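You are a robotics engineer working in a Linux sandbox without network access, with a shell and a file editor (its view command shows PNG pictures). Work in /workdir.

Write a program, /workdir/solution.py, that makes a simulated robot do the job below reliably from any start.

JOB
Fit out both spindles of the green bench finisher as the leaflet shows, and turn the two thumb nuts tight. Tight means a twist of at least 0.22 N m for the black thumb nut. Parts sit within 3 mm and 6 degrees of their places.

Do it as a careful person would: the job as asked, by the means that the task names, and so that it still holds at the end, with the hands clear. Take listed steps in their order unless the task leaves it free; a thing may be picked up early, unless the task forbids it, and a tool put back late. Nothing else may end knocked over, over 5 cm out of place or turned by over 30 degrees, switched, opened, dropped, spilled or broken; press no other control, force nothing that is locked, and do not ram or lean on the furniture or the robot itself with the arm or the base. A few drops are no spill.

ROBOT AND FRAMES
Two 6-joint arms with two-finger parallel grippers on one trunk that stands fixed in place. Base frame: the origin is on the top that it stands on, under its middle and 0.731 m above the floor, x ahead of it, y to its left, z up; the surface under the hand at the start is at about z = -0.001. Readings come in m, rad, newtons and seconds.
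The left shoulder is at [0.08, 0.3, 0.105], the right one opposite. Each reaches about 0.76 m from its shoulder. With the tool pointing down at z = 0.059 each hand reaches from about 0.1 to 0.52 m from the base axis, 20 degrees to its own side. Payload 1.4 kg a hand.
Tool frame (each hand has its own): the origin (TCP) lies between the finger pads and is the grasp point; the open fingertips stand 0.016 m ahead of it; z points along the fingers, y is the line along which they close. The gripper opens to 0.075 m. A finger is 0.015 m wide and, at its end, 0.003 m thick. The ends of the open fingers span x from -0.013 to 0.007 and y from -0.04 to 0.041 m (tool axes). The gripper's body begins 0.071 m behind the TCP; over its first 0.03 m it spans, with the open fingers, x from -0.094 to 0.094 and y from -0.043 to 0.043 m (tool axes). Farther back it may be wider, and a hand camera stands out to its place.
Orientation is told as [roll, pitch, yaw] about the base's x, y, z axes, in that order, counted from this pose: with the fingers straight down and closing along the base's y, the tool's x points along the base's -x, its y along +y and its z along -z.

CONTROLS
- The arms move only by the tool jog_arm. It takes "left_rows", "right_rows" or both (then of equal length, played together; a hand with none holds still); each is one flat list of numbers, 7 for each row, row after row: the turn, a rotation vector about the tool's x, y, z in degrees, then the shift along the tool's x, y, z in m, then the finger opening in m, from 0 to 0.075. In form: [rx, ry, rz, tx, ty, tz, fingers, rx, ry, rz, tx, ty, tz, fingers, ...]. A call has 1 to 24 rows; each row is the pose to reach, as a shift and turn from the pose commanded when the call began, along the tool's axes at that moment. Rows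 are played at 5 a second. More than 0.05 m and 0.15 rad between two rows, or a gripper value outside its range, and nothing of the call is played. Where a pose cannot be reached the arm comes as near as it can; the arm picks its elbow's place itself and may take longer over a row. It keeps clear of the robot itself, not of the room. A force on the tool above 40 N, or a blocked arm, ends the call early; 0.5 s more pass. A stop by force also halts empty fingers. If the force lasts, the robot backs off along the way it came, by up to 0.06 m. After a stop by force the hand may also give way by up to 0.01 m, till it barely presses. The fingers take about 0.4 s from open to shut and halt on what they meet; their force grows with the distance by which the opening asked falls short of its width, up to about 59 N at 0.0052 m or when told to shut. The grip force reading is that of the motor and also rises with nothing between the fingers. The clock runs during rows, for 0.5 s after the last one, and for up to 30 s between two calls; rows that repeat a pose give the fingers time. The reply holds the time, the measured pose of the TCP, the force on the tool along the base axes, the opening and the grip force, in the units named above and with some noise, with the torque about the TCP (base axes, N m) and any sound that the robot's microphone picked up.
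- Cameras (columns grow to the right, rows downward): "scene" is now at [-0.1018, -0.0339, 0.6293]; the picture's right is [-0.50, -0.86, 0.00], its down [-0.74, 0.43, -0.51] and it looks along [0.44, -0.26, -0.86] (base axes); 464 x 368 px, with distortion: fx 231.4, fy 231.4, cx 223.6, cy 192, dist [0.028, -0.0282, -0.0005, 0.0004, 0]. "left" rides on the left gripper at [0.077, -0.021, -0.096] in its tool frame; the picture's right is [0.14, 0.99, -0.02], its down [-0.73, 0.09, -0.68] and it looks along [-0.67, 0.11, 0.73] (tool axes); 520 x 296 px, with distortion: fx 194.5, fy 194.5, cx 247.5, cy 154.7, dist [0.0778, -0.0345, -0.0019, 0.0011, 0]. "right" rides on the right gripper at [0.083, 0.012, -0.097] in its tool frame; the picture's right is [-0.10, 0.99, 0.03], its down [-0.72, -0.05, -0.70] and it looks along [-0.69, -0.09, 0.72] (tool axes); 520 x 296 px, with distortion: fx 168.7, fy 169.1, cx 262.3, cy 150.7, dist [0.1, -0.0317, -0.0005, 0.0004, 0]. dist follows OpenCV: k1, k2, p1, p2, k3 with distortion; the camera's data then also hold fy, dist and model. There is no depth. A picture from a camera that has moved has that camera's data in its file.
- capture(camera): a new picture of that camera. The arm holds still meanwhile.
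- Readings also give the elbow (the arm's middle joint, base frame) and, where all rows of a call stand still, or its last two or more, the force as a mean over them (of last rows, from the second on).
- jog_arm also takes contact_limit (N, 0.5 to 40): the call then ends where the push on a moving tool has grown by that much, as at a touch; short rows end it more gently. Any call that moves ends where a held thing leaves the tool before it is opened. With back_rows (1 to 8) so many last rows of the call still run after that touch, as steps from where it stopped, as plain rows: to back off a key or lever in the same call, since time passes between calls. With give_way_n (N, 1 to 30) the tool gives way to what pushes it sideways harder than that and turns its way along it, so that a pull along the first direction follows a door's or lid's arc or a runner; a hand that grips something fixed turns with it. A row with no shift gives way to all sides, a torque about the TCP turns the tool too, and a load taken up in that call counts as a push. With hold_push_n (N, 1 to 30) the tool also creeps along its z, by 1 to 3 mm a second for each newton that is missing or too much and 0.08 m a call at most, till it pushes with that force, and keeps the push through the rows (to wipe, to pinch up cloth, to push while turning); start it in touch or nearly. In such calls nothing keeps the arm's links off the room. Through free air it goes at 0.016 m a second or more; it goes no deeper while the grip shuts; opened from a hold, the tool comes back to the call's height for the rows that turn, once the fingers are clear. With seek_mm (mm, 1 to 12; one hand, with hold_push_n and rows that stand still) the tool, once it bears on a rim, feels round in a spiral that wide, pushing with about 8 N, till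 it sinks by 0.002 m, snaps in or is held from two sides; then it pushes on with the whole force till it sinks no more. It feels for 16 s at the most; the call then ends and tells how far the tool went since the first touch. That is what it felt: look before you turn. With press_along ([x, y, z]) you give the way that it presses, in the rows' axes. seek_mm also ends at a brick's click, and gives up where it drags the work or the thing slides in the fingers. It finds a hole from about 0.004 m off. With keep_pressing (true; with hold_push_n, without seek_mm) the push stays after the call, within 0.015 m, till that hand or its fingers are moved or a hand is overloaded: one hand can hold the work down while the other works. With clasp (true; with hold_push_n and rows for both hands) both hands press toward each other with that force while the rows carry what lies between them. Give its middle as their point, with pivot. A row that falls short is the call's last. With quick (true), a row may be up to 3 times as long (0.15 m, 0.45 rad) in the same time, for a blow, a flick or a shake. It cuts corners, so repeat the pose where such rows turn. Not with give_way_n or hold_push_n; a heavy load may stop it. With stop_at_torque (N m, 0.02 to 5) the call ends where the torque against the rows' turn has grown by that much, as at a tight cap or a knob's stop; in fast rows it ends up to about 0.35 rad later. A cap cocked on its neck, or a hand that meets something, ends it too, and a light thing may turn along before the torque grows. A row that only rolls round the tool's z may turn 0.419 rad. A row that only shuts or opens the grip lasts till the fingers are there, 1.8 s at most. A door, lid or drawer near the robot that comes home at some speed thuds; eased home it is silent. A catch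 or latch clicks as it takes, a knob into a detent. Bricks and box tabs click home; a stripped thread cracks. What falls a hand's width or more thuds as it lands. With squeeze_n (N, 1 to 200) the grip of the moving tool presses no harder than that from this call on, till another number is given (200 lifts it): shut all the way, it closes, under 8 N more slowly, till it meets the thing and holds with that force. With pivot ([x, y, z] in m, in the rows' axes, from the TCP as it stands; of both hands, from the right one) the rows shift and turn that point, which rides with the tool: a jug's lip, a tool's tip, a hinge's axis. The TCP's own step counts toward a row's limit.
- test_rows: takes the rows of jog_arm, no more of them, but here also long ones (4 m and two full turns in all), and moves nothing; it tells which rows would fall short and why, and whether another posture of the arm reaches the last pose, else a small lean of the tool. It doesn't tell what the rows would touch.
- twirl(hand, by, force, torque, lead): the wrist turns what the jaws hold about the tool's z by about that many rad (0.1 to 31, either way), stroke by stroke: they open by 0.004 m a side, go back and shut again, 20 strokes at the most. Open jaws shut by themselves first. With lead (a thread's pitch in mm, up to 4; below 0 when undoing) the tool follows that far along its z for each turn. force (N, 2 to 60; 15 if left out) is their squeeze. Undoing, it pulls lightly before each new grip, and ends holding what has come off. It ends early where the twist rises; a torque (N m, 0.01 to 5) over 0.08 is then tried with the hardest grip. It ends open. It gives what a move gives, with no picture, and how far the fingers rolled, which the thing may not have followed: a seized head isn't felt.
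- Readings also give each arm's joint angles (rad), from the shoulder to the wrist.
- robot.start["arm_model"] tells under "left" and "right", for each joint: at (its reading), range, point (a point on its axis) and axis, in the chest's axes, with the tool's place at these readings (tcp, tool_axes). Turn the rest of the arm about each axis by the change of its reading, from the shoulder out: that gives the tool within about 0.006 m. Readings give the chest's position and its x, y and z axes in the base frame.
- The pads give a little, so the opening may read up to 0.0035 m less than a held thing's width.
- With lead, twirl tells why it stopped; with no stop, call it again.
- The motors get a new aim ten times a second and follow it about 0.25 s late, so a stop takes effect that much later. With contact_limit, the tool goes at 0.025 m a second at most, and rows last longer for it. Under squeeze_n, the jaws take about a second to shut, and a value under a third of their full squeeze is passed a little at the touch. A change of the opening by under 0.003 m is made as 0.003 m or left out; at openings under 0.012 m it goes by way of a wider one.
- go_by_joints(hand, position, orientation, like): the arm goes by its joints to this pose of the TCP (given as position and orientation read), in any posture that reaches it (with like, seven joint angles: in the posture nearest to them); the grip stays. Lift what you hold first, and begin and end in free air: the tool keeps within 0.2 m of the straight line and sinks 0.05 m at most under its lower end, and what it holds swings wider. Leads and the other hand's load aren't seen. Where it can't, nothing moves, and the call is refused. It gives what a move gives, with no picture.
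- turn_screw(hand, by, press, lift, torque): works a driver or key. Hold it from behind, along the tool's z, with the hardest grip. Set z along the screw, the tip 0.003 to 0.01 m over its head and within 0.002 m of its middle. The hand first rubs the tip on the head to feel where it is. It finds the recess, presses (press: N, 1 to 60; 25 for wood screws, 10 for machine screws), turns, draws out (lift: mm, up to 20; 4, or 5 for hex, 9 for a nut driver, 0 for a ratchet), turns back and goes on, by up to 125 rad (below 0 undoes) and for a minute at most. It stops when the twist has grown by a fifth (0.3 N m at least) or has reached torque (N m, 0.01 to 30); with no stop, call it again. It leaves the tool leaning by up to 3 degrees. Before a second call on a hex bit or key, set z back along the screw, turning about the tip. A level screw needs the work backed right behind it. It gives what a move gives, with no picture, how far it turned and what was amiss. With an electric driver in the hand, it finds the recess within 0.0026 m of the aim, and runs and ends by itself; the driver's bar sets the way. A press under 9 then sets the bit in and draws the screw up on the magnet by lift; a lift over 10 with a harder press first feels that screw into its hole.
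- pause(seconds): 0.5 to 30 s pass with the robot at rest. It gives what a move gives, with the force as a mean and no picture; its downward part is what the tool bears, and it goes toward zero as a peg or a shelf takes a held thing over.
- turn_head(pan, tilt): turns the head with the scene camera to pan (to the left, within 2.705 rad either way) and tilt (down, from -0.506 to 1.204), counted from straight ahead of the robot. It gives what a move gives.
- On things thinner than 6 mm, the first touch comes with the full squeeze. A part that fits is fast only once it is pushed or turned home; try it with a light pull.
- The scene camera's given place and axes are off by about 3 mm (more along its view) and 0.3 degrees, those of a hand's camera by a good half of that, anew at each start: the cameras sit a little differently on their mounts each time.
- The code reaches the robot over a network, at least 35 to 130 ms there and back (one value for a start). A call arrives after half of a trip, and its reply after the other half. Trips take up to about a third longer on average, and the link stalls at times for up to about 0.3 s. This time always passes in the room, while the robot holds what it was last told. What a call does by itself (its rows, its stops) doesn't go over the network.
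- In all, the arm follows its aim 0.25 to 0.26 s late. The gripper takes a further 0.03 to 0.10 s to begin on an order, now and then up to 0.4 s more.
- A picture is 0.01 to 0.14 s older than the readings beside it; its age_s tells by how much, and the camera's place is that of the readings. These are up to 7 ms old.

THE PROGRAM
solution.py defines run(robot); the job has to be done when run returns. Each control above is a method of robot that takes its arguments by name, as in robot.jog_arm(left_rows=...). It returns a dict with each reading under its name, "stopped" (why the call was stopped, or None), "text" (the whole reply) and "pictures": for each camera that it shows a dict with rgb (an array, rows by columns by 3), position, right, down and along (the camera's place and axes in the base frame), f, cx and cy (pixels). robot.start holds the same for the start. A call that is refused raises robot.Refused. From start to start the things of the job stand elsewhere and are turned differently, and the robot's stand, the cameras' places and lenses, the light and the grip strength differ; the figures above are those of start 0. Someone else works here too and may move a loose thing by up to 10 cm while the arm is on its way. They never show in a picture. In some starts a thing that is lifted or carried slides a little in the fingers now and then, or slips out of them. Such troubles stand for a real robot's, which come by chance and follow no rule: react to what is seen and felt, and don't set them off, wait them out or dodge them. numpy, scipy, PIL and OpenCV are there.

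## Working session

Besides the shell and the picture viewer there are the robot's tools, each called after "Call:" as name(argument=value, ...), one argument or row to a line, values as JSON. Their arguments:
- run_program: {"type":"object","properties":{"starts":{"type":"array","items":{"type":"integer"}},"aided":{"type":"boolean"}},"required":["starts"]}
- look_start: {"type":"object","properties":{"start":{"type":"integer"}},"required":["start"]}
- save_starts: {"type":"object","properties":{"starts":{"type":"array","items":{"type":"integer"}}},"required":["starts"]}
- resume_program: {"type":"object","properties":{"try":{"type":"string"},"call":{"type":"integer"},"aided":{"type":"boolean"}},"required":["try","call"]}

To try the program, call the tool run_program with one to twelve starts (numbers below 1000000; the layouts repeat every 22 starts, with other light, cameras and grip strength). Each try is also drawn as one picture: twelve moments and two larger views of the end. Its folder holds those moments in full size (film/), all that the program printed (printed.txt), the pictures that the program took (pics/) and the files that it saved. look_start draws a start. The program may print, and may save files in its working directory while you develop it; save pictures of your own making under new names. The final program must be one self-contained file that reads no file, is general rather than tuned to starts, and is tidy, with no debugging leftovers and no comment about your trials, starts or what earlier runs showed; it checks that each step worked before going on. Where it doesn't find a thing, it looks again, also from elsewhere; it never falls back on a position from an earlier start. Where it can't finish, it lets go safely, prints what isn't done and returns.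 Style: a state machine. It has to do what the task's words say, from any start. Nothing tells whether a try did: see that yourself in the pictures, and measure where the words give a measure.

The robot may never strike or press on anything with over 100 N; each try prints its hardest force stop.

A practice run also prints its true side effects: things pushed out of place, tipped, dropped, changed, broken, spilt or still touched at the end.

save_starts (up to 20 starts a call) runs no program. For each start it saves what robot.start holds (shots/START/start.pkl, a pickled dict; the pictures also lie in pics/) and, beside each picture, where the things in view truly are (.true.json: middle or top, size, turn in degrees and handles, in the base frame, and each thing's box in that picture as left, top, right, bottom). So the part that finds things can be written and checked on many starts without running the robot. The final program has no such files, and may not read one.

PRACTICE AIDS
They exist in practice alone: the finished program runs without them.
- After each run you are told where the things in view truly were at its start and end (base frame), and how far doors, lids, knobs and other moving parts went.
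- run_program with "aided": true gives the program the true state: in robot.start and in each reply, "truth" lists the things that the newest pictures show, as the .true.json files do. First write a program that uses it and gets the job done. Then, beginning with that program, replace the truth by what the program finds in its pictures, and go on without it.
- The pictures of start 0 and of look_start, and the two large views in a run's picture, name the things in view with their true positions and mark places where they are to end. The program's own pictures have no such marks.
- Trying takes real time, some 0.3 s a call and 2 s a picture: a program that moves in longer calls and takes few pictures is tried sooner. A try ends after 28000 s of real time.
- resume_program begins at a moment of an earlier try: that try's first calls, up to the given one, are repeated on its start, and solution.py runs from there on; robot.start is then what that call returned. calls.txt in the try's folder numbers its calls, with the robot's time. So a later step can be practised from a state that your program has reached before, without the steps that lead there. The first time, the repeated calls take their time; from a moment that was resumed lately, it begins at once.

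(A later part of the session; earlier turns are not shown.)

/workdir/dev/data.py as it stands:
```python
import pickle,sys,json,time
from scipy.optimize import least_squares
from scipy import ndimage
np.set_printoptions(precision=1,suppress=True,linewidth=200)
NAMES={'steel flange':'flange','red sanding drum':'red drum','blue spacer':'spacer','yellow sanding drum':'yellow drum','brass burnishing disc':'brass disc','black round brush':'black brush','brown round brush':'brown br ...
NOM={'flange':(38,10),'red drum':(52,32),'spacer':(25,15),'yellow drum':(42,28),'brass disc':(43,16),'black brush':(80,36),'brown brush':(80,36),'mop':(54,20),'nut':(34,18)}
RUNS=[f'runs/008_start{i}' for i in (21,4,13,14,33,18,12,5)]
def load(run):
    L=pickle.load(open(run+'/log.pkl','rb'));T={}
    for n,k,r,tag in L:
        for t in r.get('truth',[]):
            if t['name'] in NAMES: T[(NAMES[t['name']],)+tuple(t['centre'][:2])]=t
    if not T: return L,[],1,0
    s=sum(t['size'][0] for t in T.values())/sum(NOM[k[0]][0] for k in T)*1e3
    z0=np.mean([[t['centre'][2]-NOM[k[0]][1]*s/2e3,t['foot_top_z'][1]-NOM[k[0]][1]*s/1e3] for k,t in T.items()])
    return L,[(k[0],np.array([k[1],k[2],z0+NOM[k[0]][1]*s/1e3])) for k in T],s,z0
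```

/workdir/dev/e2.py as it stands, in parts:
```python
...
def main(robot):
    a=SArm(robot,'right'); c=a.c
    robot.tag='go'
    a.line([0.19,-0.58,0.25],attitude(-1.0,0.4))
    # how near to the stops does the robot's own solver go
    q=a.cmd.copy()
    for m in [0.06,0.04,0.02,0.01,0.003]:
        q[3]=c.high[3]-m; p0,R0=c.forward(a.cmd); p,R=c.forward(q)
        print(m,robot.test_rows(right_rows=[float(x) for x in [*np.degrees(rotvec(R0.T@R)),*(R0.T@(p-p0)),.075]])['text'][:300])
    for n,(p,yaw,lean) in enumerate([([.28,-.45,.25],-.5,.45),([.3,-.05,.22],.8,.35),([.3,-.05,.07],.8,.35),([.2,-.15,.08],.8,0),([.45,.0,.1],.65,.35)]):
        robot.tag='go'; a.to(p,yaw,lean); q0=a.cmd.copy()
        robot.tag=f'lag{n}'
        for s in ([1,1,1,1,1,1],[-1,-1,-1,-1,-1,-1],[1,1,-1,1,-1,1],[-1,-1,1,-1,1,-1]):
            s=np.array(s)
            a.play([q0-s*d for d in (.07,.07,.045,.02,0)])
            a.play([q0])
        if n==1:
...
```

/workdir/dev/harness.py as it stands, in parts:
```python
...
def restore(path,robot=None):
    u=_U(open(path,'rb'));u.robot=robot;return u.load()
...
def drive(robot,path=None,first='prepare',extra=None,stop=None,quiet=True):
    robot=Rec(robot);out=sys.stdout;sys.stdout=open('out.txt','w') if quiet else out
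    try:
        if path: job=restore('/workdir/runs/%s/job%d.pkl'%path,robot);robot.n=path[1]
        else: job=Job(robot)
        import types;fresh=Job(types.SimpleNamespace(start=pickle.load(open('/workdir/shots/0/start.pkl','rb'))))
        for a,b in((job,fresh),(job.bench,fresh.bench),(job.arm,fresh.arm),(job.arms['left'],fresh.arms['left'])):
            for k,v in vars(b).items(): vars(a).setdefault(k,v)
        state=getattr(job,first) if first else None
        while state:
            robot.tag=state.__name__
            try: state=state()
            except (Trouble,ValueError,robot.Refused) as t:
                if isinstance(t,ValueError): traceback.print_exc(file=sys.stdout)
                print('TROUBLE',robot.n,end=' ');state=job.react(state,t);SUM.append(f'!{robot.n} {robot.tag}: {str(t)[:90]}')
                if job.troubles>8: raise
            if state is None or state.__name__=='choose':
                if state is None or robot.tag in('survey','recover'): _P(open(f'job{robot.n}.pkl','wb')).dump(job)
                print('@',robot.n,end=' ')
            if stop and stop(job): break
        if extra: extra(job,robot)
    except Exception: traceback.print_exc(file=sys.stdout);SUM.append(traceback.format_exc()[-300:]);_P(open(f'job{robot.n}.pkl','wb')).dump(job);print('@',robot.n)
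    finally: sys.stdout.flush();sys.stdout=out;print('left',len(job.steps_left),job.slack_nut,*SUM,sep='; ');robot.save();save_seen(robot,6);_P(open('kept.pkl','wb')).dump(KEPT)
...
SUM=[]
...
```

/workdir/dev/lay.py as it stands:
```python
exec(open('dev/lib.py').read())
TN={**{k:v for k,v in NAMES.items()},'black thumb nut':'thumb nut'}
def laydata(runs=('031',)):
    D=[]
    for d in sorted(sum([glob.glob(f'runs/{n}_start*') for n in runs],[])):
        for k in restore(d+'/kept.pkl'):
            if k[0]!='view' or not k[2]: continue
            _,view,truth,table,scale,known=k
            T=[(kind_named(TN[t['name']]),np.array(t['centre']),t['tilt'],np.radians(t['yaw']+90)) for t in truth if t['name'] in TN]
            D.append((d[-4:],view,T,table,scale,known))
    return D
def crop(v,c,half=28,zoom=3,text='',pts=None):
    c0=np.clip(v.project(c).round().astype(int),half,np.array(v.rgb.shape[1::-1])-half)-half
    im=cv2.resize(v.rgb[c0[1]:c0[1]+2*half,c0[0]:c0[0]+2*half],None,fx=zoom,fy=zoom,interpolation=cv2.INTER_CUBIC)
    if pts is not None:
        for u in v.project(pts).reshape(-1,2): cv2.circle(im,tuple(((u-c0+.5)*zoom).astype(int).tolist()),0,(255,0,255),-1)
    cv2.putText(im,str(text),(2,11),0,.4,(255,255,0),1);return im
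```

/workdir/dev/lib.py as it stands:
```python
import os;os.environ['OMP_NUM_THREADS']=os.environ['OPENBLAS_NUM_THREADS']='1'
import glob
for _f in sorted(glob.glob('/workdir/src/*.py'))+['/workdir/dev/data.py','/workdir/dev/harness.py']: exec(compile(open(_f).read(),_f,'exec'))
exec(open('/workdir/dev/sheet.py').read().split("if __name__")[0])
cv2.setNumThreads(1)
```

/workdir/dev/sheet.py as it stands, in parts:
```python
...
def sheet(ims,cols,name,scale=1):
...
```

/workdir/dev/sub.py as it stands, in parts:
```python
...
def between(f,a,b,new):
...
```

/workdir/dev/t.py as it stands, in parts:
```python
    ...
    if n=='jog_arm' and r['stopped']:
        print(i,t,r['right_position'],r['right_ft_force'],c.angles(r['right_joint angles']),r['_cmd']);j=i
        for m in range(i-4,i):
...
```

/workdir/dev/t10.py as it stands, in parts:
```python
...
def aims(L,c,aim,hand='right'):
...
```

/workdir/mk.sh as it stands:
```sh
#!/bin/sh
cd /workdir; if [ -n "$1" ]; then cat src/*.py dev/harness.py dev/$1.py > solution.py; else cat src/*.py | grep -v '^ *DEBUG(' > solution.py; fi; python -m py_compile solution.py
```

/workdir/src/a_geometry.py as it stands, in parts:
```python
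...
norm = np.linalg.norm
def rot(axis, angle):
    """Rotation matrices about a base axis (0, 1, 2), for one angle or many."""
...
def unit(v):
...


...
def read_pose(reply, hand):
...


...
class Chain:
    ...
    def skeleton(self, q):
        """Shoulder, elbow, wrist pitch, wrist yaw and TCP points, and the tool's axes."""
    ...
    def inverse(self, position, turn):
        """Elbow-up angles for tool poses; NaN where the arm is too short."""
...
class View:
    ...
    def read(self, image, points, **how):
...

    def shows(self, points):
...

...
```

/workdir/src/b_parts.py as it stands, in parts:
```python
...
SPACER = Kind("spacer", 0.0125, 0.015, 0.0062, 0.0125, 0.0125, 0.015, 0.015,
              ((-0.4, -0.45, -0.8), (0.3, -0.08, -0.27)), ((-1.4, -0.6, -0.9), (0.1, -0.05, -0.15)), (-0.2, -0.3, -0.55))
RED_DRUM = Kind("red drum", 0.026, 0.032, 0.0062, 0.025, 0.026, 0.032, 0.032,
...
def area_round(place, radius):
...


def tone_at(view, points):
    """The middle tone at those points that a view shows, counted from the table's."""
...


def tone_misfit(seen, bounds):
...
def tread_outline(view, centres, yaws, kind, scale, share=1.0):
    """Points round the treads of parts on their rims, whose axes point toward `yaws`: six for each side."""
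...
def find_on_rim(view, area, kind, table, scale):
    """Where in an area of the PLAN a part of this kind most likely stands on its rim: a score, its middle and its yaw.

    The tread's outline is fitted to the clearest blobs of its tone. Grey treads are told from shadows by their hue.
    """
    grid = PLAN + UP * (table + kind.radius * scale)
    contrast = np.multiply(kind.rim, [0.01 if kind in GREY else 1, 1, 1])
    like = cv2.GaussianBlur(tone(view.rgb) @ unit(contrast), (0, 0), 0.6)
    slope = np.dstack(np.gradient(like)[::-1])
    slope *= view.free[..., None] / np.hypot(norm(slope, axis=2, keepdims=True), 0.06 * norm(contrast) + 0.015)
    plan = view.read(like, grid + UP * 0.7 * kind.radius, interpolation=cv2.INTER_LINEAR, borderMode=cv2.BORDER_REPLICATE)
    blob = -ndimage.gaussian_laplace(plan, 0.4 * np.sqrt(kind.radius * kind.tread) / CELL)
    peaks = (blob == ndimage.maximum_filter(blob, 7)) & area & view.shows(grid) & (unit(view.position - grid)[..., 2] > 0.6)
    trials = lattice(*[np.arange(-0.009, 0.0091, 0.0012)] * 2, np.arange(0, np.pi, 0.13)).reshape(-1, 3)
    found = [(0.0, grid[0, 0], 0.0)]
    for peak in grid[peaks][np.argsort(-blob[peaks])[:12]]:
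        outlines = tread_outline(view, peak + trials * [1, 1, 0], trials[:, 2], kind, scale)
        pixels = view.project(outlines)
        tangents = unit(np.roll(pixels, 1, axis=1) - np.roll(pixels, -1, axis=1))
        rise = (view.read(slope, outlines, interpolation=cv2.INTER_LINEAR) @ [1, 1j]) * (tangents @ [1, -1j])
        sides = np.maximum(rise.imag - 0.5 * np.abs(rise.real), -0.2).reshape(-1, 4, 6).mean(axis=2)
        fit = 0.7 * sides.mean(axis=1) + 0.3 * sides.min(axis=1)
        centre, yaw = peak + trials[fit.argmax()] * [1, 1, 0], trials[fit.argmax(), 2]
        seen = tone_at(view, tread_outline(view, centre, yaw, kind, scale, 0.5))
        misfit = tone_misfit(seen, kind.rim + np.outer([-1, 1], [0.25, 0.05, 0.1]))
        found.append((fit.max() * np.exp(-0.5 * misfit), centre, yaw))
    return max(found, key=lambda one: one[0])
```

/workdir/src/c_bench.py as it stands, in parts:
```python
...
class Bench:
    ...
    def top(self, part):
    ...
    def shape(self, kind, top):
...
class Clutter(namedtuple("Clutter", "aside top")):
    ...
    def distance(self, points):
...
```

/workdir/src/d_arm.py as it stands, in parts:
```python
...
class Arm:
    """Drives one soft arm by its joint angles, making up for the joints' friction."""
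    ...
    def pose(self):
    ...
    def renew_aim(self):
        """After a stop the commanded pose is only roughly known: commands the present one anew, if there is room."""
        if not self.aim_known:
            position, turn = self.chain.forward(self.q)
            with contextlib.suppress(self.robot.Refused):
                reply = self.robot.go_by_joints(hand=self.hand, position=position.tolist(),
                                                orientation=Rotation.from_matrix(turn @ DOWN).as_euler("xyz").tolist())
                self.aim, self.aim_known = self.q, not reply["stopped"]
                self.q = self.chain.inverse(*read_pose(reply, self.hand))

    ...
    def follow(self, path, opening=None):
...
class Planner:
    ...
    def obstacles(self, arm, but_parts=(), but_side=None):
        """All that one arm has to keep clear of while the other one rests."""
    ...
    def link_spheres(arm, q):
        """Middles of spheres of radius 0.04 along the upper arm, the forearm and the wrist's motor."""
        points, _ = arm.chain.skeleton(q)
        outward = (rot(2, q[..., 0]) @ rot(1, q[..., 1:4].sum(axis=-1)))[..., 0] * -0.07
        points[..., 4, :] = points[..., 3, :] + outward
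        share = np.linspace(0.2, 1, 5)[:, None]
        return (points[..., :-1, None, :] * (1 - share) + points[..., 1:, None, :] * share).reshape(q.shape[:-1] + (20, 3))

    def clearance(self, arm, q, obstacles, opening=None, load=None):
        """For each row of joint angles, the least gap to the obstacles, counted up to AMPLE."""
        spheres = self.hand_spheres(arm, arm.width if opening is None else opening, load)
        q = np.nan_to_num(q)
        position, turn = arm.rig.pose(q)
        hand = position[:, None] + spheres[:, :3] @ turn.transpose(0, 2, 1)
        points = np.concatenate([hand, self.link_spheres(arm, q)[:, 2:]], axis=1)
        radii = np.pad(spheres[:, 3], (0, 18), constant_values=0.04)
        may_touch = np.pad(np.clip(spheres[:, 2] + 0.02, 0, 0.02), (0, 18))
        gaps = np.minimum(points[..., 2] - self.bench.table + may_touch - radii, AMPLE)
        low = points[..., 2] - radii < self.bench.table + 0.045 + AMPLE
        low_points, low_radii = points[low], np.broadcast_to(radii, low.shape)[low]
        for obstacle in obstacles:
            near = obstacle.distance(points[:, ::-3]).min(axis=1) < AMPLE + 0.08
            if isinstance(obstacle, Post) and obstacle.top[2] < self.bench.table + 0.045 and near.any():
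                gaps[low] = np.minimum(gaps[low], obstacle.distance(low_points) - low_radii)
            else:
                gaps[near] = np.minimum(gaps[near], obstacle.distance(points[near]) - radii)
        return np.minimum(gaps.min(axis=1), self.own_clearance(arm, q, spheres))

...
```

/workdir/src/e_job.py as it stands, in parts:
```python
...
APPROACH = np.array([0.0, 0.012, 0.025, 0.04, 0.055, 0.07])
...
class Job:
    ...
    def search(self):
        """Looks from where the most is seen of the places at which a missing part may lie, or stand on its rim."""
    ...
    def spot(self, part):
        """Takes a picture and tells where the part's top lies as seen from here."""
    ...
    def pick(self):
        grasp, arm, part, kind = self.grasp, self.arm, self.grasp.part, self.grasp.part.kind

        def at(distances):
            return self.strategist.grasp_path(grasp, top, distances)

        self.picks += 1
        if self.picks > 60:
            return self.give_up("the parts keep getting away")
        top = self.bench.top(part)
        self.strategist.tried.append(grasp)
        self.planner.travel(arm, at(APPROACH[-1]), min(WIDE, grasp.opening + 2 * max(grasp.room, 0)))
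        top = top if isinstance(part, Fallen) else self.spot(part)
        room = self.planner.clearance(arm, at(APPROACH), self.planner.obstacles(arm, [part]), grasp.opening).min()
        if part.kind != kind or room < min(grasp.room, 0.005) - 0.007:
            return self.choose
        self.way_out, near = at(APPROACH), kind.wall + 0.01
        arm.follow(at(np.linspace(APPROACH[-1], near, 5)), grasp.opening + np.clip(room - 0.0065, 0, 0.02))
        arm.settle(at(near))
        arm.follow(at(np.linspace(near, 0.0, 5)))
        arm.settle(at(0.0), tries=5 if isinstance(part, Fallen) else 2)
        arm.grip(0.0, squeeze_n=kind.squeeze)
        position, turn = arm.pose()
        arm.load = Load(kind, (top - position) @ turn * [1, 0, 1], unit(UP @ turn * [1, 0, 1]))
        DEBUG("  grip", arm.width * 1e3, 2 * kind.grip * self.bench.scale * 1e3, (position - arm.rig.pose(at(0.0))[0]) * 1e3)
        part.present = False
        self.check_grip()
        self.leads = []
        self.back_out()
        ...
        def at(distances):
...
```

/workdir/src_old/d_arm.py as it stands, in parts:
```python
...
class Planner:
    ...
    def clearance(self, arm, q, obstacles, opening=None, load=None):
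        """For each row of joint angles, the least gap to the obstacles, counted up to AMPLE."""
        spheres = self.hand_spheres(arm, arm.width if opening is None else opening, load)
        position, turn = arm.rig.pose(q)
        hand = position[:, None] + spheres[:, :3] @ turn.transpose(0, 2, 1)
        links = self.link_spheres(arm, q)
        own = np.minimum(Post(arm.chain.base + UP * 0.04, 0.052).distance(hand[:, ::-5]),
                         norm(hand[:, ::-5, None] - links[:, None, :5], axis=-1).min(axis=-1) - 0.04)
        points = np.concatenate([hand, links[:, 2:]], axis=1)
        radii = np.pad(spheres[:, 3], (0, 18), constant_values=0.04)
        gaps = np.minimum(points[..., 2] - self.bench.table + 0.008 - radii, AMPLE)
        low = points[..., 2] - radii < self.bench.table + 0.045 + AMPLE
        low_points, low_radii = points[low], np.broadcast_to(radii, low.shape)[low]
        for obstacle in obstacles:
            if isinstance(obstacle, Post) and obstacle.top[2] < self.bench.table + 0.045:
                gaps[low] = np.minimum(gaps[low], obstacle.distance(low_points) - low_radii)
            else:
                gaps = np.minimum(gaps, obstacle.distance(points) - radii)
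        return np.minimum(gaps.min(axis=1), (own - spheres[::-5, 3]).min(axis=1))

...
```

Call:
run_program(
  starts=[3002,3004,3005,3007,3009,3010],
  aided=true,
)

```text
start 3002: the program ran to its end; ended at 576 s after 365 calls; force stops 0; side effects: none; picture: runs/035_start3002/film.png
truly, at the start (base frame, m): steel flange middle [0.504, -0.36, -0.001], turned 178.0 degrees; red sanding drum middle [0.451, 0.004, 0.01], turned 140.0 degrees; blue spacer middle [0.212, -0.513, 0.002], turned -62.0 degrees; yellow sanding drum middle [0.484, -0.471, 0.008], turned 152.0 degrees; blue spacer middle [0.068, -0.155, 0.002], turned 113.0 degrees; brass burnishing disc middle [0.147, -0.359, 0.002], turned -21.0 degrees; steel flange middle [0.294, -0.187, -0.001], turned 31.0 degrees; steel flange middle [0.255, -0.142, -0.001], turned -15.0 degrees; black round brush middle [0.295, -0.367, 0.012], turned 106.0 degrees; white felt mop middle [0.305, -0.26, 0.004], turned 73.0 degrees; blue spacer middle [0.247, 0.028, 0.002], turned -132.0 degrees; brown round brush middle [0.362, -0.491, 0.012], turned -52.0 degrees; black thumb nut middle [0.634, -0.549, 0.003], turned 108.0 degrees; black thumb nut middle [0.432, -0.11, 0.003], turned 45.0 degrees; pink heel cup middle [0.432, 0.323, 0.019], turned 5.0 degrees; pink buckle strap middle [0.444, 0.243, 0.024], turned 5.0 degrees
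truly, at the end (base frame, m): steel flange middle [0.504, -0.36, -0.001], turned 178.0 degrees; red sanding drum middle [0.451, 0.004, 0.01], turned 140.0 degrees; blue spacer middle [0.256, -0.502, 0.002], turned -74.0 degrees; yellow sanding drum middle [0.484, -0.471, 0.008], turned 152.0 degrees; blue spacer middle [0.137, -0.108, 0.002], turned 106.0 degrees; brass burnishing disc middle [0.147, -0.359, 0.002], turned -21.0 degrees; steel flange middle [0.294, -0.187, -0.001], turned 31.0 degrees; steel flange middle [0.17, -0.519, -0.001], turned -83.0 degrees; black round brush middle [0.302, -0.37, 0.012], turned 105.0 degrees; white felt mop middle [0.168, -0.02, 0.004], turned -70.0 degrees; blue spacer middle [0.247, 0.028, 0.002], turned -132.0 degrees; brown round brush middle [0.362, -0.491, 0.012], turned -52.0 degrees; black thumb nut middle [0.634, -0.549, 0.003], turned 108.0 degrees; black thumb nut middle [0.227, -0.198, 0.011], turned -116.0 degrees; right black outsole middle [0.283, 0.332, 0.013], turned 23.0 degrees; right cork midsole middle [0.31, 0.232, 0.0], turned -2.0 degrees
left; 15; None; !inj the right arm was short of its; brass disc ; !inj the spacer is not in the finge; spacer s; !inj the black brush is not in the ; black brush s; mop sepDs; spacer sepDs; flange sepDs; thumb nut sss

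start 3004: the program ran to its end; ended at 886 s after 477 calls; force stops 0; side effects: none; picture: runs/035_start3004/film.png
truly, at the start (base frame, m): steel flange middle [0.557, 0.162, -0.002], turned 156.0 degrees; red sanding drum middle [0.196, -0.332, 0.01], turned -97.0 degrees; blue spacer middle [0.451, -0.198, 0.001], turned 143.0 degrees; yellow sanding drum middle [0.217, -0.063, 0.008], turned 85.0 degrees; blue spacer middle [0.231, 0.069, 0.001], turned -157.0 degrees; brass burnishing disc middle [0.431, 0.165, 0.002], turned -34.0 degrees; steel flange middle [0.587, 0.086, -0.002], turned 129.0 degrees; steel flange middle [0.414, -0.341, -0.002], turned -101.0 degrees; black round brush middle [0.491, -0.482, 0.012], turned 169.0 degrees; white felt mop middle [0.393, 0.012, 0.004], turned -161.0 degrees; blue spacer middle [0.265, -0.337, 0.001], turned 58.0 degrees; brown round brush middle [0.254, -0.194, 0.012], turned -133.0 degrees; steel flange middle [0.096, -0.137, -0.002], turned -78.0 degrees; black thumb nut middle [0.297, 0.174, 0.003], turned -57.0 degrees; black thumb nut middle [0.28, -0.448, 0.003], turned -1.0 degrees; pink buckle strap middle [0.499, 0.325, 0.025], turned -6.0 degrees
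truly, at the end (base frame, m): steel flange middle [0.557, 0.162, -0.002], turned 156.0 degrees; red sanding drum middle [0.196, -0.332, 0.01], turned -97.0 degrees; yellow sanding drum middle [0.253, 0.037, 0.008], turned 130.0 degrees; blue spacer middle [0.183, 0.116, 0.001], turned -161.0 degrees; brass burnishing disc middle [0.431, 0.165, 0.002], turned -34.0 degrees; steel flange middle [0.587, 0.086, -0.002], turned 129.0 degrees; steel flange middle [0.358, 0.045, -0.002], turned 170.0 degrees; black round brush middle [0.491, -0.482, 0.012], turned 169.0 degrees; white felt mop middle [0.157, 0.027, 0.004], turned -79.0 degrees; blue spacer middle [0.449, 0.065, 0.001], turned 68.0 degrees; brown round brush middle [0.254, -0.194, 0.012], turned -133.0 degrees; steel flange middle [0.124, -0.045, -0.002], turned -111.0 degrees; black thumb nut middle [0.297, 0.174, 0.003], turned -57.0 degrees; black thumb nut middle [0.425, -0.382, 0.003], turned -134.0 degrees; right cork midsole middle [0.339, 0.334, 0.0], turned -6.0 degrees; right black outsole middle [0.349, 0.431, 0.011], turned -6.0 degrees
left; 15; None; mop sepDs; flange sespDs; thumb nut sessss(197 the right arm was stopped in row 13 (right hand): )rsesspDs; spacer sepDs; spacer se; flange sssepDs; yellow drum sepDs

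start 3005: the program ran to its end; ended at 906 s after 514 calls; force stops 0; side effects: none; picture: runs/035_start3005/film.png
truly, at the start (base frame, m): steel flange middle [0.231, -0.089, -0.003], turned -75.0 degrees; red sanding drum middle [0.277, -0.244, 0.009], turned 131.0 degrees; yellow sanding drum middle [0.127, -0.004, 0.007], turned 142.0 degrees; blue spacer middle [0.25, -0.035, 0.0], turned -59.0 degrees; brass burnishing disc middle [0.375, -0.034, 0.0], turned 179.0 degrees; steel flange middle [0.246, -0.461, -0.003], turned -171.0 degrees; steel flange middle [0.24, -0.172, -0.003], turned -138.0 degrees; black round brush middle [0.16, -0.389, 0.011], turned 180.0 degrees; white felt mop middle [0.131, -0.073, 0.002], turned 71.0 degrees; blue spacer middle [0.429, -0.084, 0.0], turned 21.0 degrees; brown round brush middle [0.344, -0.559, 0.011], turned -101.0 degrees; steel flange middle [0.173, -0.599, -0.003], turned 23.0 degrees; black thumb nut middle [0.286, -0.377, 0.001], turned -143.0 degrees; black thumb nut middle [0.429, -0.525, 0.001], turned -51.0 degrees; pink heel cup middle [0.462, 0.292, 0.019], turned 0.0 degrees; pink buckle strap middle [0.468, 0.205, 0.024], turned 0.0 degrees
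truly, at the end (base frame, m): steel flange middle [0.23, -0.107, -0.003], turned -82.0 degrees; red sanding drum middle [0.277, -0.244, 0.009], turned 131.0 degrees; yellow sanding drum middle [0.138, 0.05, 0.007], turned 162.0 degrees; blue spacer middle [0.25, -0.035, 0.0], turned -59.0 degrees; brass burnishing disc middle [0.127, -0.502, 0.0], turned 115.0 degrees; steel flange middle [0.246, -0.461, -0.003], turned -171.0 degrees; steel flange middle [0.217, 0.044, -0.003], turned -22.0 degrees; black round brush middle [0.16, -0.389, 0.011], turned 180.0 degrees; white felt mop middle [0.145, -0.048, 0.002], turned 55.0 degrees; blue spacer middle [0.349, -0.04, 0.0], turned -50.0 degrees; brown round brush middle [0.344, -0.559, 0.011], turned -101.0 degrees; black thumb nut middle [0.272, -0.371, 0.001], turned -168.0 degrees; right cream footbed middle [0.348, 0.078, -0.003], turned 29.0 degrees; right black outsole middle [0.308, 0.295, 0.011], turned 0.0 degrees; right cork midsole middle [0.308, 0.197, -0.002], turned 0.0 degrees; pink heel cup middle [0.462, 0.292, 0.019], turned 0.0 degrees
left; 15; None; brass disc sespDs; spacer ssepDs; yellow drum sepDs; flange ssssssessepDs; thumb nut sespDs; flange sepDs; mop sepDs

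start 3007: the program ran to its end; ended at 684 s after 423 calls; force stops 0; side effects: none; picture: runs/035_start3007/film.png
truly, at the start (base frame, m): steel flange middle [0.469, -0.33, 0.001], turned 170.0 degrees; red sanding drum middle [0.116, -0.03, 0.012], turned 170.0 degrees; blue spacer middle [0.228, -0.132, 0.003], turned 46.0 degrees; yellow sanding drum middle [0.609, 0.191, 0.01], turned 111.0 degrees; brass burnishing disc middle [0.499, -0.273, 0.004], turned 58.0 degrees; steel flange middle [0.349, 0.015, 0.001], turned 118.0 degrees; steel flange middle [0.303, -0.113, 0.001], turned -115.0 degrees; black round brush middle [0.34, -0.371, 0.014], turned -110.0 degrees; white felt mop middle [0.269, 0.088, 0.006], turned 72.0 degrees; blue spacer middle [0.199, -0.027, 0.003], turned 5.0 degrees; brown round brush middle [0.281, -0.241, 0.014], turned -108.0 degrees; steel flange middle [0.445, 0.058, 0.001], turned -97.0 degrees; black thumb nut middle [0.144, -0.233, 0.005], turned -114.0 degrees; black thumb nut middle [0.501, -0.165, 0.005], turned -157.0 degrees; right cream footbed middle [0.344, 0.265, 0.001], turned -2.0 degrees; pink flower strap middle [0.504, 0.274, 0.021], turned -2.0 degrees
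truly, at the end (base frame, m): steel flange middle [0.469, -0.33, 0.001], turned 170.0 degrees; red sanding drum middle [0.116, -0.03, 0.012], turned 170.0 degrees; blue spacer middle [0.277, -0.142, 0.003], turned -1.0 degrees; yellow sanding drum middle [0.609, 0.191, 0.01], turned 111.0 degrees; blue spacer middle [0.193, -0.409, 0.003], turned 8.0 degrees; brass burnishing disc middle [0.499, -0.273, 0.004], turned 58.0 degrees; steel flange middle [0.349, 0.015, 0.001], turned 118.0 degrees; steel flange middle [0.117, 0.099, 0.001], turned -121.0 degrees; black round brush middle [0.34, -0.371, 0.014], turned -110.0 degrees; white felt mop middle [0.211, -0.081, 0.006], turned -159.0 degrees; blue spacer middle [0.185, 0.043, 0.003], turned -48.0 degrees; brown round brush middle [0.301, -0.022, 0.014], turned -153.0 degrees; steel flange middle [0.24, 0.118, 0.001], turned 65.0 degrees; black thumb nut middle [0.268, -0.435, 0.013], turned -178.0 degrees; black thumb nut middle [0.501, -0.165, 0.005], turned -157.0 degrees; right cork midsole middle [0.336, 0.363, 0.003], turned -2.0 degrees
left; 15; None; spacer sepDs; flange ssssepDs; brown brush s; spacer sepDs; mop sepDs; flange sssepDs; thumb nut sess

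start 3009: the program ran to its end; ended at 620 s after 340 calls; force stops 0; side effects: none; picture: runs/035_start3009/film.png
truly, at the start (base frame, m): steel flange middle [0.139, -0.509, -0.002], turned 178.0 degrees; red sanding drum middle [0.274, -0.092, 0.009], turned 62.0 degrees; blue spacer middle [0.591, -0.053, 0.0], turned 148.0 degrees; yellow sanding drum middle [0.173, -0.087, 0.007], turned 180.0 degrees; brass burnishing disc middle [0.184, -0.247, 0.001], turned -145.0 degrees; steel flange middle [0.423, -0.074, -0.002], turned -172.0 degrees; black round brush middle [0.281, -0.269, 0.011], turned -164.0 degrees; white felt mop middle [0.155, -0.625, 0.003], turned -76.0 degrees; blue spacer middle [0.176, -0.359, 0.0], turned -103.0 degrees; brown round brush middle [0.313, -0.562, 0.011], turned -129.0 degrees; steel flange middle [0.453, -0.621, -0.002], turned -28.0 degrees; black thumb nut middle [0.387, -0.147, 0.002], turned 30.0 degrees; black thumb nut middle [0.562, -0.632, 0.002], turned 60.0 degrees; pink heel cup middle [0.414, 0.249, 0.018], turned 5.0 degrees; pink buckle strap middle [0.427, 0.166, 0.024], turned 5.0 degrees; right black outsole middle [0.251, 0.253, 0.011], turned -1.0 degrees
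truly, at the end (base frame, m): 
left; 15; None; flange sepDs; mop sepDs; spacer sepDs; brass disc sssssssssssss LOST

start 3010: the program ran to its end; ended at 592 s after 325 calls; force stops 0; side effects: none; picture: runs/035_start3010/film.png
truly, at the start (base frame, m): steel flange middle [0.477, -0.141, -0.003], turned 118.0 degrees; red sanding drum middle [0.273, -0.266, 0.008], turned 166.0 degrees; blue spacer middle [0.228, -0.199, -0.001], turned -173.0 degrees; yellow sanding drum middle [0.524, -0.056, 0.006], turned 64.0 degrees; blue spacer middle [0.561, -0.69, -0.001], turned 25.0 degrees; brass burnishing disc middle [0.174, -0.355, 0.0], turned 92.0 degrees; steel flange middle [0.313, -0.133, -0.003], turned -88.0 degrees; black round brush middle [0.339, -0.585, 0.01], turned -76.0 degrees; white felt mop middle [0.155, -0.604, 0.002], turned -12.0 degrees; blue spacer middle [0.141, -0.053, -0.001], turned 116.0 degrees; brown round brush middle [0.228, -0.468, 0.01], turned -16.0 degrees; steel flange middle [0.443, -0.638, -0.003], turned 20.0 degrees; black thumb nut middle [0.142, -0.236, 0.001], turned 61.0 degrees; black thumb nut middle [0.104, -0.469, 0.001], turned -44.0 degrees; right black outsole middle [0.353, 0.247, 0.01], turned -9.0 degrees; pink heel cup middle [0.498, 0.211, 0.018], turned -5.0 degrees
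truly, at the end (base frame, m): 
left; 15; None; thumb nut sesssspDs; spacer sssssssespDs; red drum sssssssssssss LOST
```

```bash
cd /workdir && for s in 3009 3010; do echo == $s; tac runs/035_start$s/out.txt | sed '/INJ/q' | tac | cut -c1-120 | sed -n '1,5p;$p'; done; sed -n '1,/INJ mop/p' runs/035_start3002/out.txt | cut -c1-150; cat > dev/t52.py <<'EOF'
exec(open('dev/lay.py').read())
ims=[]
for d in sorted(glob.glob('runs/035_start*')):
    L=pickle.load(open(d+'/log.pkl','rb'))
    for i,(n,k,r,t) in enumerate(L):
        if r.get('stopped') or n=='jog_arm' and 'out of reach' in r['text']: print(d[-4:],i,r['_fn'][-5:-2],(r['stopped'] or [x for x in r['text'].split('\n') if 'out of reach' in x][0])[:220],r['right_position'],r['right_joint angles'])
    C={r['pictures'][k['camera']]['rgb'][100].tobytes():r.get('truth',[]) for n,k,r,t in L if n=='capture'};m=Counter()
    for k in restore(d+'/kept.pkl'):
        if k[0]=='rim':
            _,v,kind,cc,y,s,table,scale=k
            for t in C[v.rgb[100].tobytes()]:
                c=np.array(t['centre'])
                if t['name'] in TN and TN[t['name']]==kind.name and 60<t['tilt']<120 and (s<.35 or norm(cc-c)>.02) and unit(v.position-c)[2]>.75 and m[kind]<2:
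                    s2,c2,y2=find_on_rim(v,area_round(c,.02),kind,table,scale);m[kind]+=1
                    print(d[-4:],kind.name,c*1e3,round(s2,2),v.shows(c[None]),tone_at(v,tread_outline(v,c,np.radians(t['yaw']+90),kind,scale,.5))*100)
                    ims.append(crop(v,c,26,3,f'{d[-2:]} {s2:.2f} {unit(v.position-c)[2]:.2f}',tread_outline(v,c2,y2,kind,scale)))
sheet(ims,8,'t')
EOF
python dev/t52.py
```

```text
== 3009
INJ brass disc 258 [540.  40.  15.]
  rim? brass disc 0.23 [525.4  31.4  14.9] 74.48
  rim? brass disc 0.02 [527.4  31.8  14.8] 74.48
  rim? brass disc 0.0 [ 283.8 -657.    14.8] 89.38
  rim? brass disc 0.05 [ 191.4 -490.6   14.8] 52.14
TRUTH []
== 3010
INJ red drum 243 [ 120.  -140.    16.7]
  rim? red drum 0.32 [ 122.2 -146.6   16.9] 148.97
  rim? red drum 0.22 [ 125.  -145.    17.1] 141.52
  rim? red drum 0.03 [ 306.2 -391.    16.5] 14.9
  rim? red drum 0.0 [ 697.8 -212.2   16.4] 7.45
TRUTH [((121, -147, 18), 90, -125.0)]
@ 37   spot 0.91 [-0.3  0.2 -0. ]
[('brass disc', [146.0, -361.0], 3.4)]

INJ brass disc 49 [   0.    0. 1000.]
TRUTH []
  spot 0.86 [0. 0. 0.]
  grip 0.0 24.35 [-1.4  0.8 -0.5]
[('spacer', [245.0, 28.0], 5.1), ('spacer', [212.0, -514.0], 4.2)]

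INJ spacer 75 [   0.    0. 1000.]
TRUTH []
  spot 0.98 [ 0.1  0.1 -0. ]
  grip 53.9 34.99 [-0.3  1.2 -0.4]
[]

INJ black brush 107 [   0.    0. 1000.]
TRUTH []
  spot 0.94 [ 0.4 -0.2  0. ]
  grip 45.6 52.45 [ 0.4  0.7 -1.5]
[]

INJ mop 149 [180.    0.   23.3]
3002 46 ['extra', 'pick', 'follow'] right hand out of reach, approached as far as the arm can: row 4 (row 4: the arm would meet the robot's body; short by 0.009 m and 0.0 rad) [0.1445, -0.3627, 0.0627] [-0.771, 0.138, 0.0, 2.206, 1.384, 1.522, 0.136]
3002 thumb nut [ 227. -198.   11.] 0.31 [ True] [-97.7   4.    3.2]
3002 thumb nut [ 227. -198.   11.] 0.0 [False] [nan nan nan]
3004 197 ['look_from', 'travel', 'follow'] stopped in row 13 (right hand): the arm was blocked (forearm on something outside); the commanded pose is now the measured one [0.2118, -0.16, 0.5007] [1.379, -0.602, 0.0, 1.285, 1.246, 2.135, -2.021]
3004 thumb nut [ 169. -122.   10.] 0.0 [False] [nan nan nan]
3004 thumb nut [ 169. -122.   10.] 0.37 [ True] [-67.7   2.5   1.7]
3004 flange [233. 106.  12.] 0.32 [ True] [17.3  4.3  7.6]
3004 flange [233. 106.  12.] 0.27 [ True] [30.   4.2  5.6]
3005 brass disc [241.  99.  15.] 0.67 [ True] [-61.1  39.3 113. ]
3005 spacer [ 120. -169.    4.] 0.07 [ True] [-27.2 -49.4 -88. ]
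3005 flange [ 294. -127.   12.] 0.28 [ True] [-4.7  5.4  8.2]
3005 flange [ 294. -127.   12.] 0.53 [ True] [-0.4  6.7  9.9]
3005 thumb nut [ 220. -186.   10.] 0.5 [ True] [-72.3   3.    2.2]
3007 flange [196. 120.  15.] 0.37 [ True] [-1.1  4.4  5.4]
3007 flange [196. 120.  15.] 0.3 [ True] [33.2  5.5  6.6]
3007 thumb nut [ 268. -435.   13.] 0.51 [ True] [-72.7   2.9   1.8]
3010 thumb nut [173.  67.   9.] 0.42 [ True] [-41.1   1.4   0.9]
3010 thumb nut [173.  67.   9.] 0.28 [ True] [-41.4   2.9  -2.1]
3010 spacer [ 214. -622.    3.] 0.23 [ True] [-40.8 -45.4 -65.3]
3010 spacer [ 214. -622.    3.] 0.25 [ True] [-39.5 -48.5 -66.8]
3010 red drum [ 121. -147.   18.] 0.22 [ True] [-29.9  63.7  37.8]
3010 red drum [ 121. -147.   18.] 0.0 [False] [nan nan nan]
```

View /workdir/v/t.png

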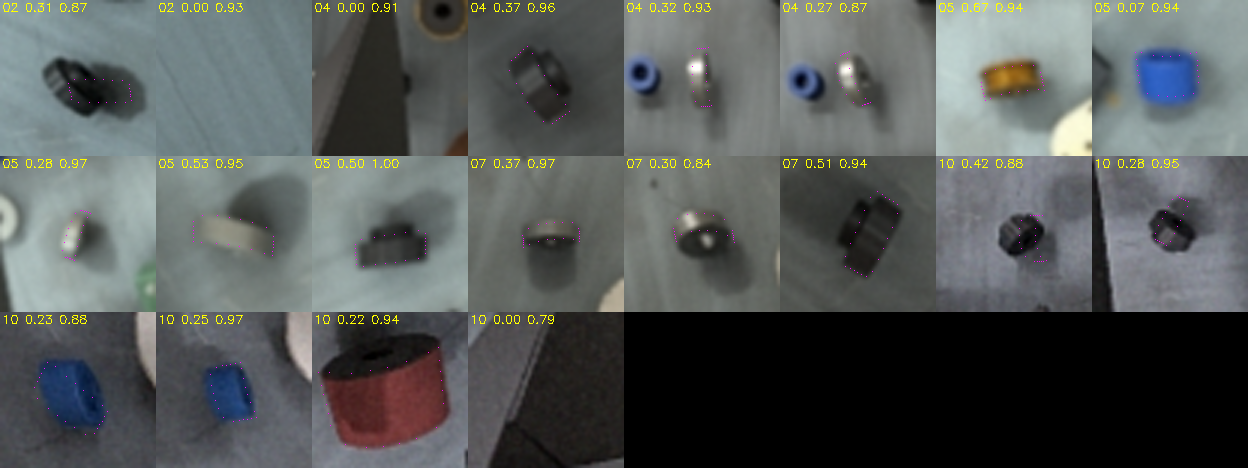

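```bash
cd /workdir && cat > /tmp/ed.py <<'EOF'
import sys;sys.path.insert(0,'dev');from sub import *
sub('b','''        misfit = tone_misfit(seen, kind.rim + np.outer([-1, 1], [0.25, 0.05, 0.1]))
        found.append((fit.max() * np.exp(-0.5 * misfit), centre, yaw))
''','''        found.append((fit.max() * np.exp(-0.5 * tone_misfit(seen, bounds)), centre, yaw))
''')
sub('b','''    like = cv2.GaussianBlur(tone''','''    bounds = kind.rim + np.outer([-1, 1], [0.3, 0.03, 0.06] + np.abs(kind.rim) * [0.1, 0.4, 0.4])
    like = cv2.GaussianBlur(tone''')
sub('b','(-0.2, -0.3, -0.55)','(-0.25, -0.35, -0.6)')
sub('e','''        arm.follow(at(np.linspace(APPROACH[-1], near, 5)), grasp.opening + np.clip(room - 0.0065, 0, 0.02))
''','''        spare = np.clip(room - 0.0065, 0, 0.02 if on_rim else 0.008 if kind.grip == kind.radius else 0)
        arm.follow(at(np.linspace(APPROACH[-1], near, 5)), grasp.opening + spare)
''')
sub('e','tries=5 if isinstance(part, Fallen) else 2','tries=5 if on_rim else 2')
sub('e','top = top if isinstance(part, Fallen) else self.spot(part)','top = top if on_rim else self.spot(part)')
sub('e','''        top = self.bench.top(part)
        self.strategist.tried''','''        top, on_rim = self.bench.top(part), isinstance(part, Fallen)
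        self.strategist.tried''')
EOF
python /tmp/ed.py; cat > dev/t49.py <<'EOF'
exec(open('dev/lay.py').read())
job=restore(sorted(glob.glob('runs/035_start3004/job*.pkl'))[0]);arm=job.arm;b=job.bench
L=pickle.load(open('runs/035_start3004/log.pkl','rb'))
print('rack edge',(b.rack.middle-b.rack.axes[:,0]*.5)*1e3,b.rack.axes[:,0]*10,'fin',b.finisher.pose*1e3)
for i,(n,k,r,t) in enumerate(L):
    if 190<i<202 and n in('jog_arm','go_by_joints'):
        arm.q=arm.chain.inverse(*read_pose(r,'right'));S=job.planner.link_spheres(arm,arm.q)
        print(i,r['_fn'][-4:-2],arm.q*10,np.array(r['right_elbow'])*1e3,arm.chain.skeleton(arm.q)[0][1:].ravel()*1e3,'rack',(b.rack.distance(S).min()-.04)*1e3,r['right_ft_force'],len(k.get('right_rows',[]))//7)
import re
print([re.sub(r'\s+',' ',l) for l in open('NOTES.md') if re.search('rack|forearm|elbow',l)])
print(glob.glob('shots/12/*.json'),glob.glob('shots/12/*'))
EOF
python dev/t49.py; ls runs/035_start3004/film; grep -n '^ *19[5-8]' runs/035_start3004/calls.txt | cut -c1-80
```

```text
rack edge [ 276.5 -529.4   -6. ] [-1.  -9.9  0. ] fin [ 365.4 -174.6 -101.5]
191 ['travel', 'follow'] [ 13.7   0.9  12.1  16.7   6.3 -18.9] [  68.9 -255.9  367.8] [  68.9 -256.3  367.8  117.2  -18.2  435.6  119.8   -5.5  362.7  254.9    0.8  256.5] rack 191.16067443319542 [1.4, -5.8, -4.8] 23
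192 ['search', 'look_from'] [ 13.7   0.9  12.   16.7   6.3 -18.9] [  68.9 -255.9  367.8] [  68.9 -255.9  367.8  117.3  -17.9  435.9  119.8   -5.3  362.9  255.     0.9  256.7] rack 191.2466493707398 [-0.1, -6.0, -4.9] 3
197 ['travel', 'follow'] [ 13.8  -6.   10.4  14.9   5.7 -20.2] [  34.9 -427.   323. ] [  35.7 -426.8  322.7   56.  -321.   550.7   69.  -252.9  524.7  211.8 -160.   500.7] rack 37.647839733930304 [-2.8, 1.7, -1.7] 24
198 ['drive', 'extra'] [ 13.8  -6.   10.4  14.9   5.6 -20.2] [  35.9 -426.9  323. ] [  35.3 -426.9  322.6   55.9 -321.1  550.6   69.1 -253.1  524.7  211.7 -159.9  500.7] rack 37.53895171940472 [-0.9, -0.8, 0.7] 0
200 ['travel', 'follow'] [ 5.9 -2.9 11.2 15.6  0.5 -3. ] [  14.  -330.1  358. ] [  14.6 -330.4  358.2  169.  -226.7  528.5  210.9 -198.6  474.2  290.4 -170.1  324.4] rack 131.4646379631186 [0.0, 1.1, 2.3] 24
201 ['travel', 'follow'] [-0.5 -0.5 11.7 16.3 -3.8 10.8] [  67.  -300.   368.9] [  67.4 -300.3  368.6  294.1 -311.7  478.6  322.4 -313.1  410.2  361.8 -217.7  272.6] rack 166.75968157047353 [-0.8, 0.5, 0.3] 24
["- rack post stands just beyond table's right edge (edge y -0.6..-0.73) at x~0.17-0.25 (hit it once in start 10); sandal clutter at y>0; leaflet leans back ~28deg, foot 5-9cm behind finisher; parts may lie in that gap, near arm base (0.087), up to 0.63 far ", '- NUT: knob 12 mm (12-gon) on collar 6 mm; drops 7 mm onto tip & stays; pitch 2 mm, ~5.4 turns; strokes lean .55 heading +-1.1, pinch at seat+12mm; squeeze 12 slips at reading .32; seat 1.75 Nm/rad; no crack at reading .97; free reading .08 ']
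[] ['shots/12/start.pkl', 'shots/12/pics']
00_0s.png
01_50s.png
02_106s.png
03_168s.png
04_239s.png
05_360s.png
06_427s.png
07_566s.png
08_629s.png
09_701s.png
10_803s.png
11_886s.png
195:195 382.2 s capture
196:196 382.9 s test_rows
197:197 386.0 s jog_arm
198:198 386.9 s go_by_joints
```

```bash
cd /workdir && cat > /tmp/ed.py <<'EOF'
import sys;sys.path.insert(0,'dev');from sub import *
between('d','''        """Middles of spheres of radius 0.04''','    def clearance(','''        """Middles of spheres of radius 0.04 along the upper arm, the cranked forearm and the wrist's motor."""
        shoulder, elbow, wrist, neck, _ = np.moveaxis(arm.chain.skeleton(q)[0], -2, 0)
        crank = elbow + rot(2, q[:, 0]) @ rot(1, q[:, 1:3].sum(axis=1)) @ [-0.055, 0, 0.014]
        motor = neck + rot(2, q[:, 0]) @ rot(1, q[:, 1:4].sum(axis=1)) @ [-0.07, 0, 0]
        corners = [shoulder, elbow, crank, wrist, neck, motor]
        return np.concatenate([np.linspace(a, b, count + 1, axis=1)[:, 1:]
                               for a, b, count in zip(corners, corners[1:], (5, 2, 6, 3, 3))], axis=1)[:, 2:]

''')
sub('d','''        points = np.concatenate([hand, self.link_spheres(arm, q)[:, 2:]], axis=1)
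        radii = np.pad(spheres[:, 3], (0, 18), constant_values=0.04)
        may_touch = np.pad(np.clip(spheres[:, 2] + 0.02, 0, 0.02), (0, 18))
''','''        links = self.link_spheres(arm, q)
        points = np.concatenate([hand, links], axis=1)
        radii = np.pad(spheres[:, 3], (0, links.shape[1]), constant_values=0.04)
        may_touch = np.pad(np.clip(spheres[:, 2] + 0.02, 0, 0.02), (0, links.shape[1]))
''')
EOF
python /tmp/ed.py; cat > dev/x_drop.py <<'EOF'
_play=Arm.play;RNG=np.random.default_rng(int(time.time()));DROPS=[0]
def play(self,aims,opening=None,**o):
    names=[x.name for x in traceback.extract_stack()]
    if self.load and self.opening==0 and opening is None and DROPS[0]<4:
        p=.13 if 'back_out' in names and 'pick' in names else .05 if 'carry' in names else .012 if 'thread' in names else 0
        if self.load.kind.name in('thumb nut','spacer'): p*=2
        if RNG.random()<p:
            DROPS[0]+=1;k=RNG.integers(1,len(aims)) if len(aims)>1 else 1;_play(self,aims[:k])
            _play(self,aims[k-1:k+1],self.width+.008);SUM.append(f'DROP {self.load.kind.name} z{self.pose()[0][2]*1e3:.0f}');print(SUM[-1]);_play(self,[self.aim]*3,0.)
            return 'dropping'
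    return _play(self,aims,opening,**o)
Arm.play=play
def run(robot): drive(robot)
EOF
sed -i "s/if job.troubles>8: raise/if job.troubles>16: raise/; s/{str(t)\[:90\]}/{str(t)[4:70]}/" dev/harness.py; ./mk.sh x_drop; python - <<'EOF'
exec(open('/workdir/dev/lib.py').read())
job=restore(sorted(glob.glob('runs/035_start3004/job*.pkl'))[0]);arm=job.arm
print(job.planner.clearance(arm,np.array([[1.38,-.6,1.04,1.49,.57,-2.02],arm.rest]),job.planner.obstacles(arm))*1e3)
EOF
```

```text
[-5.8 30. ]
```

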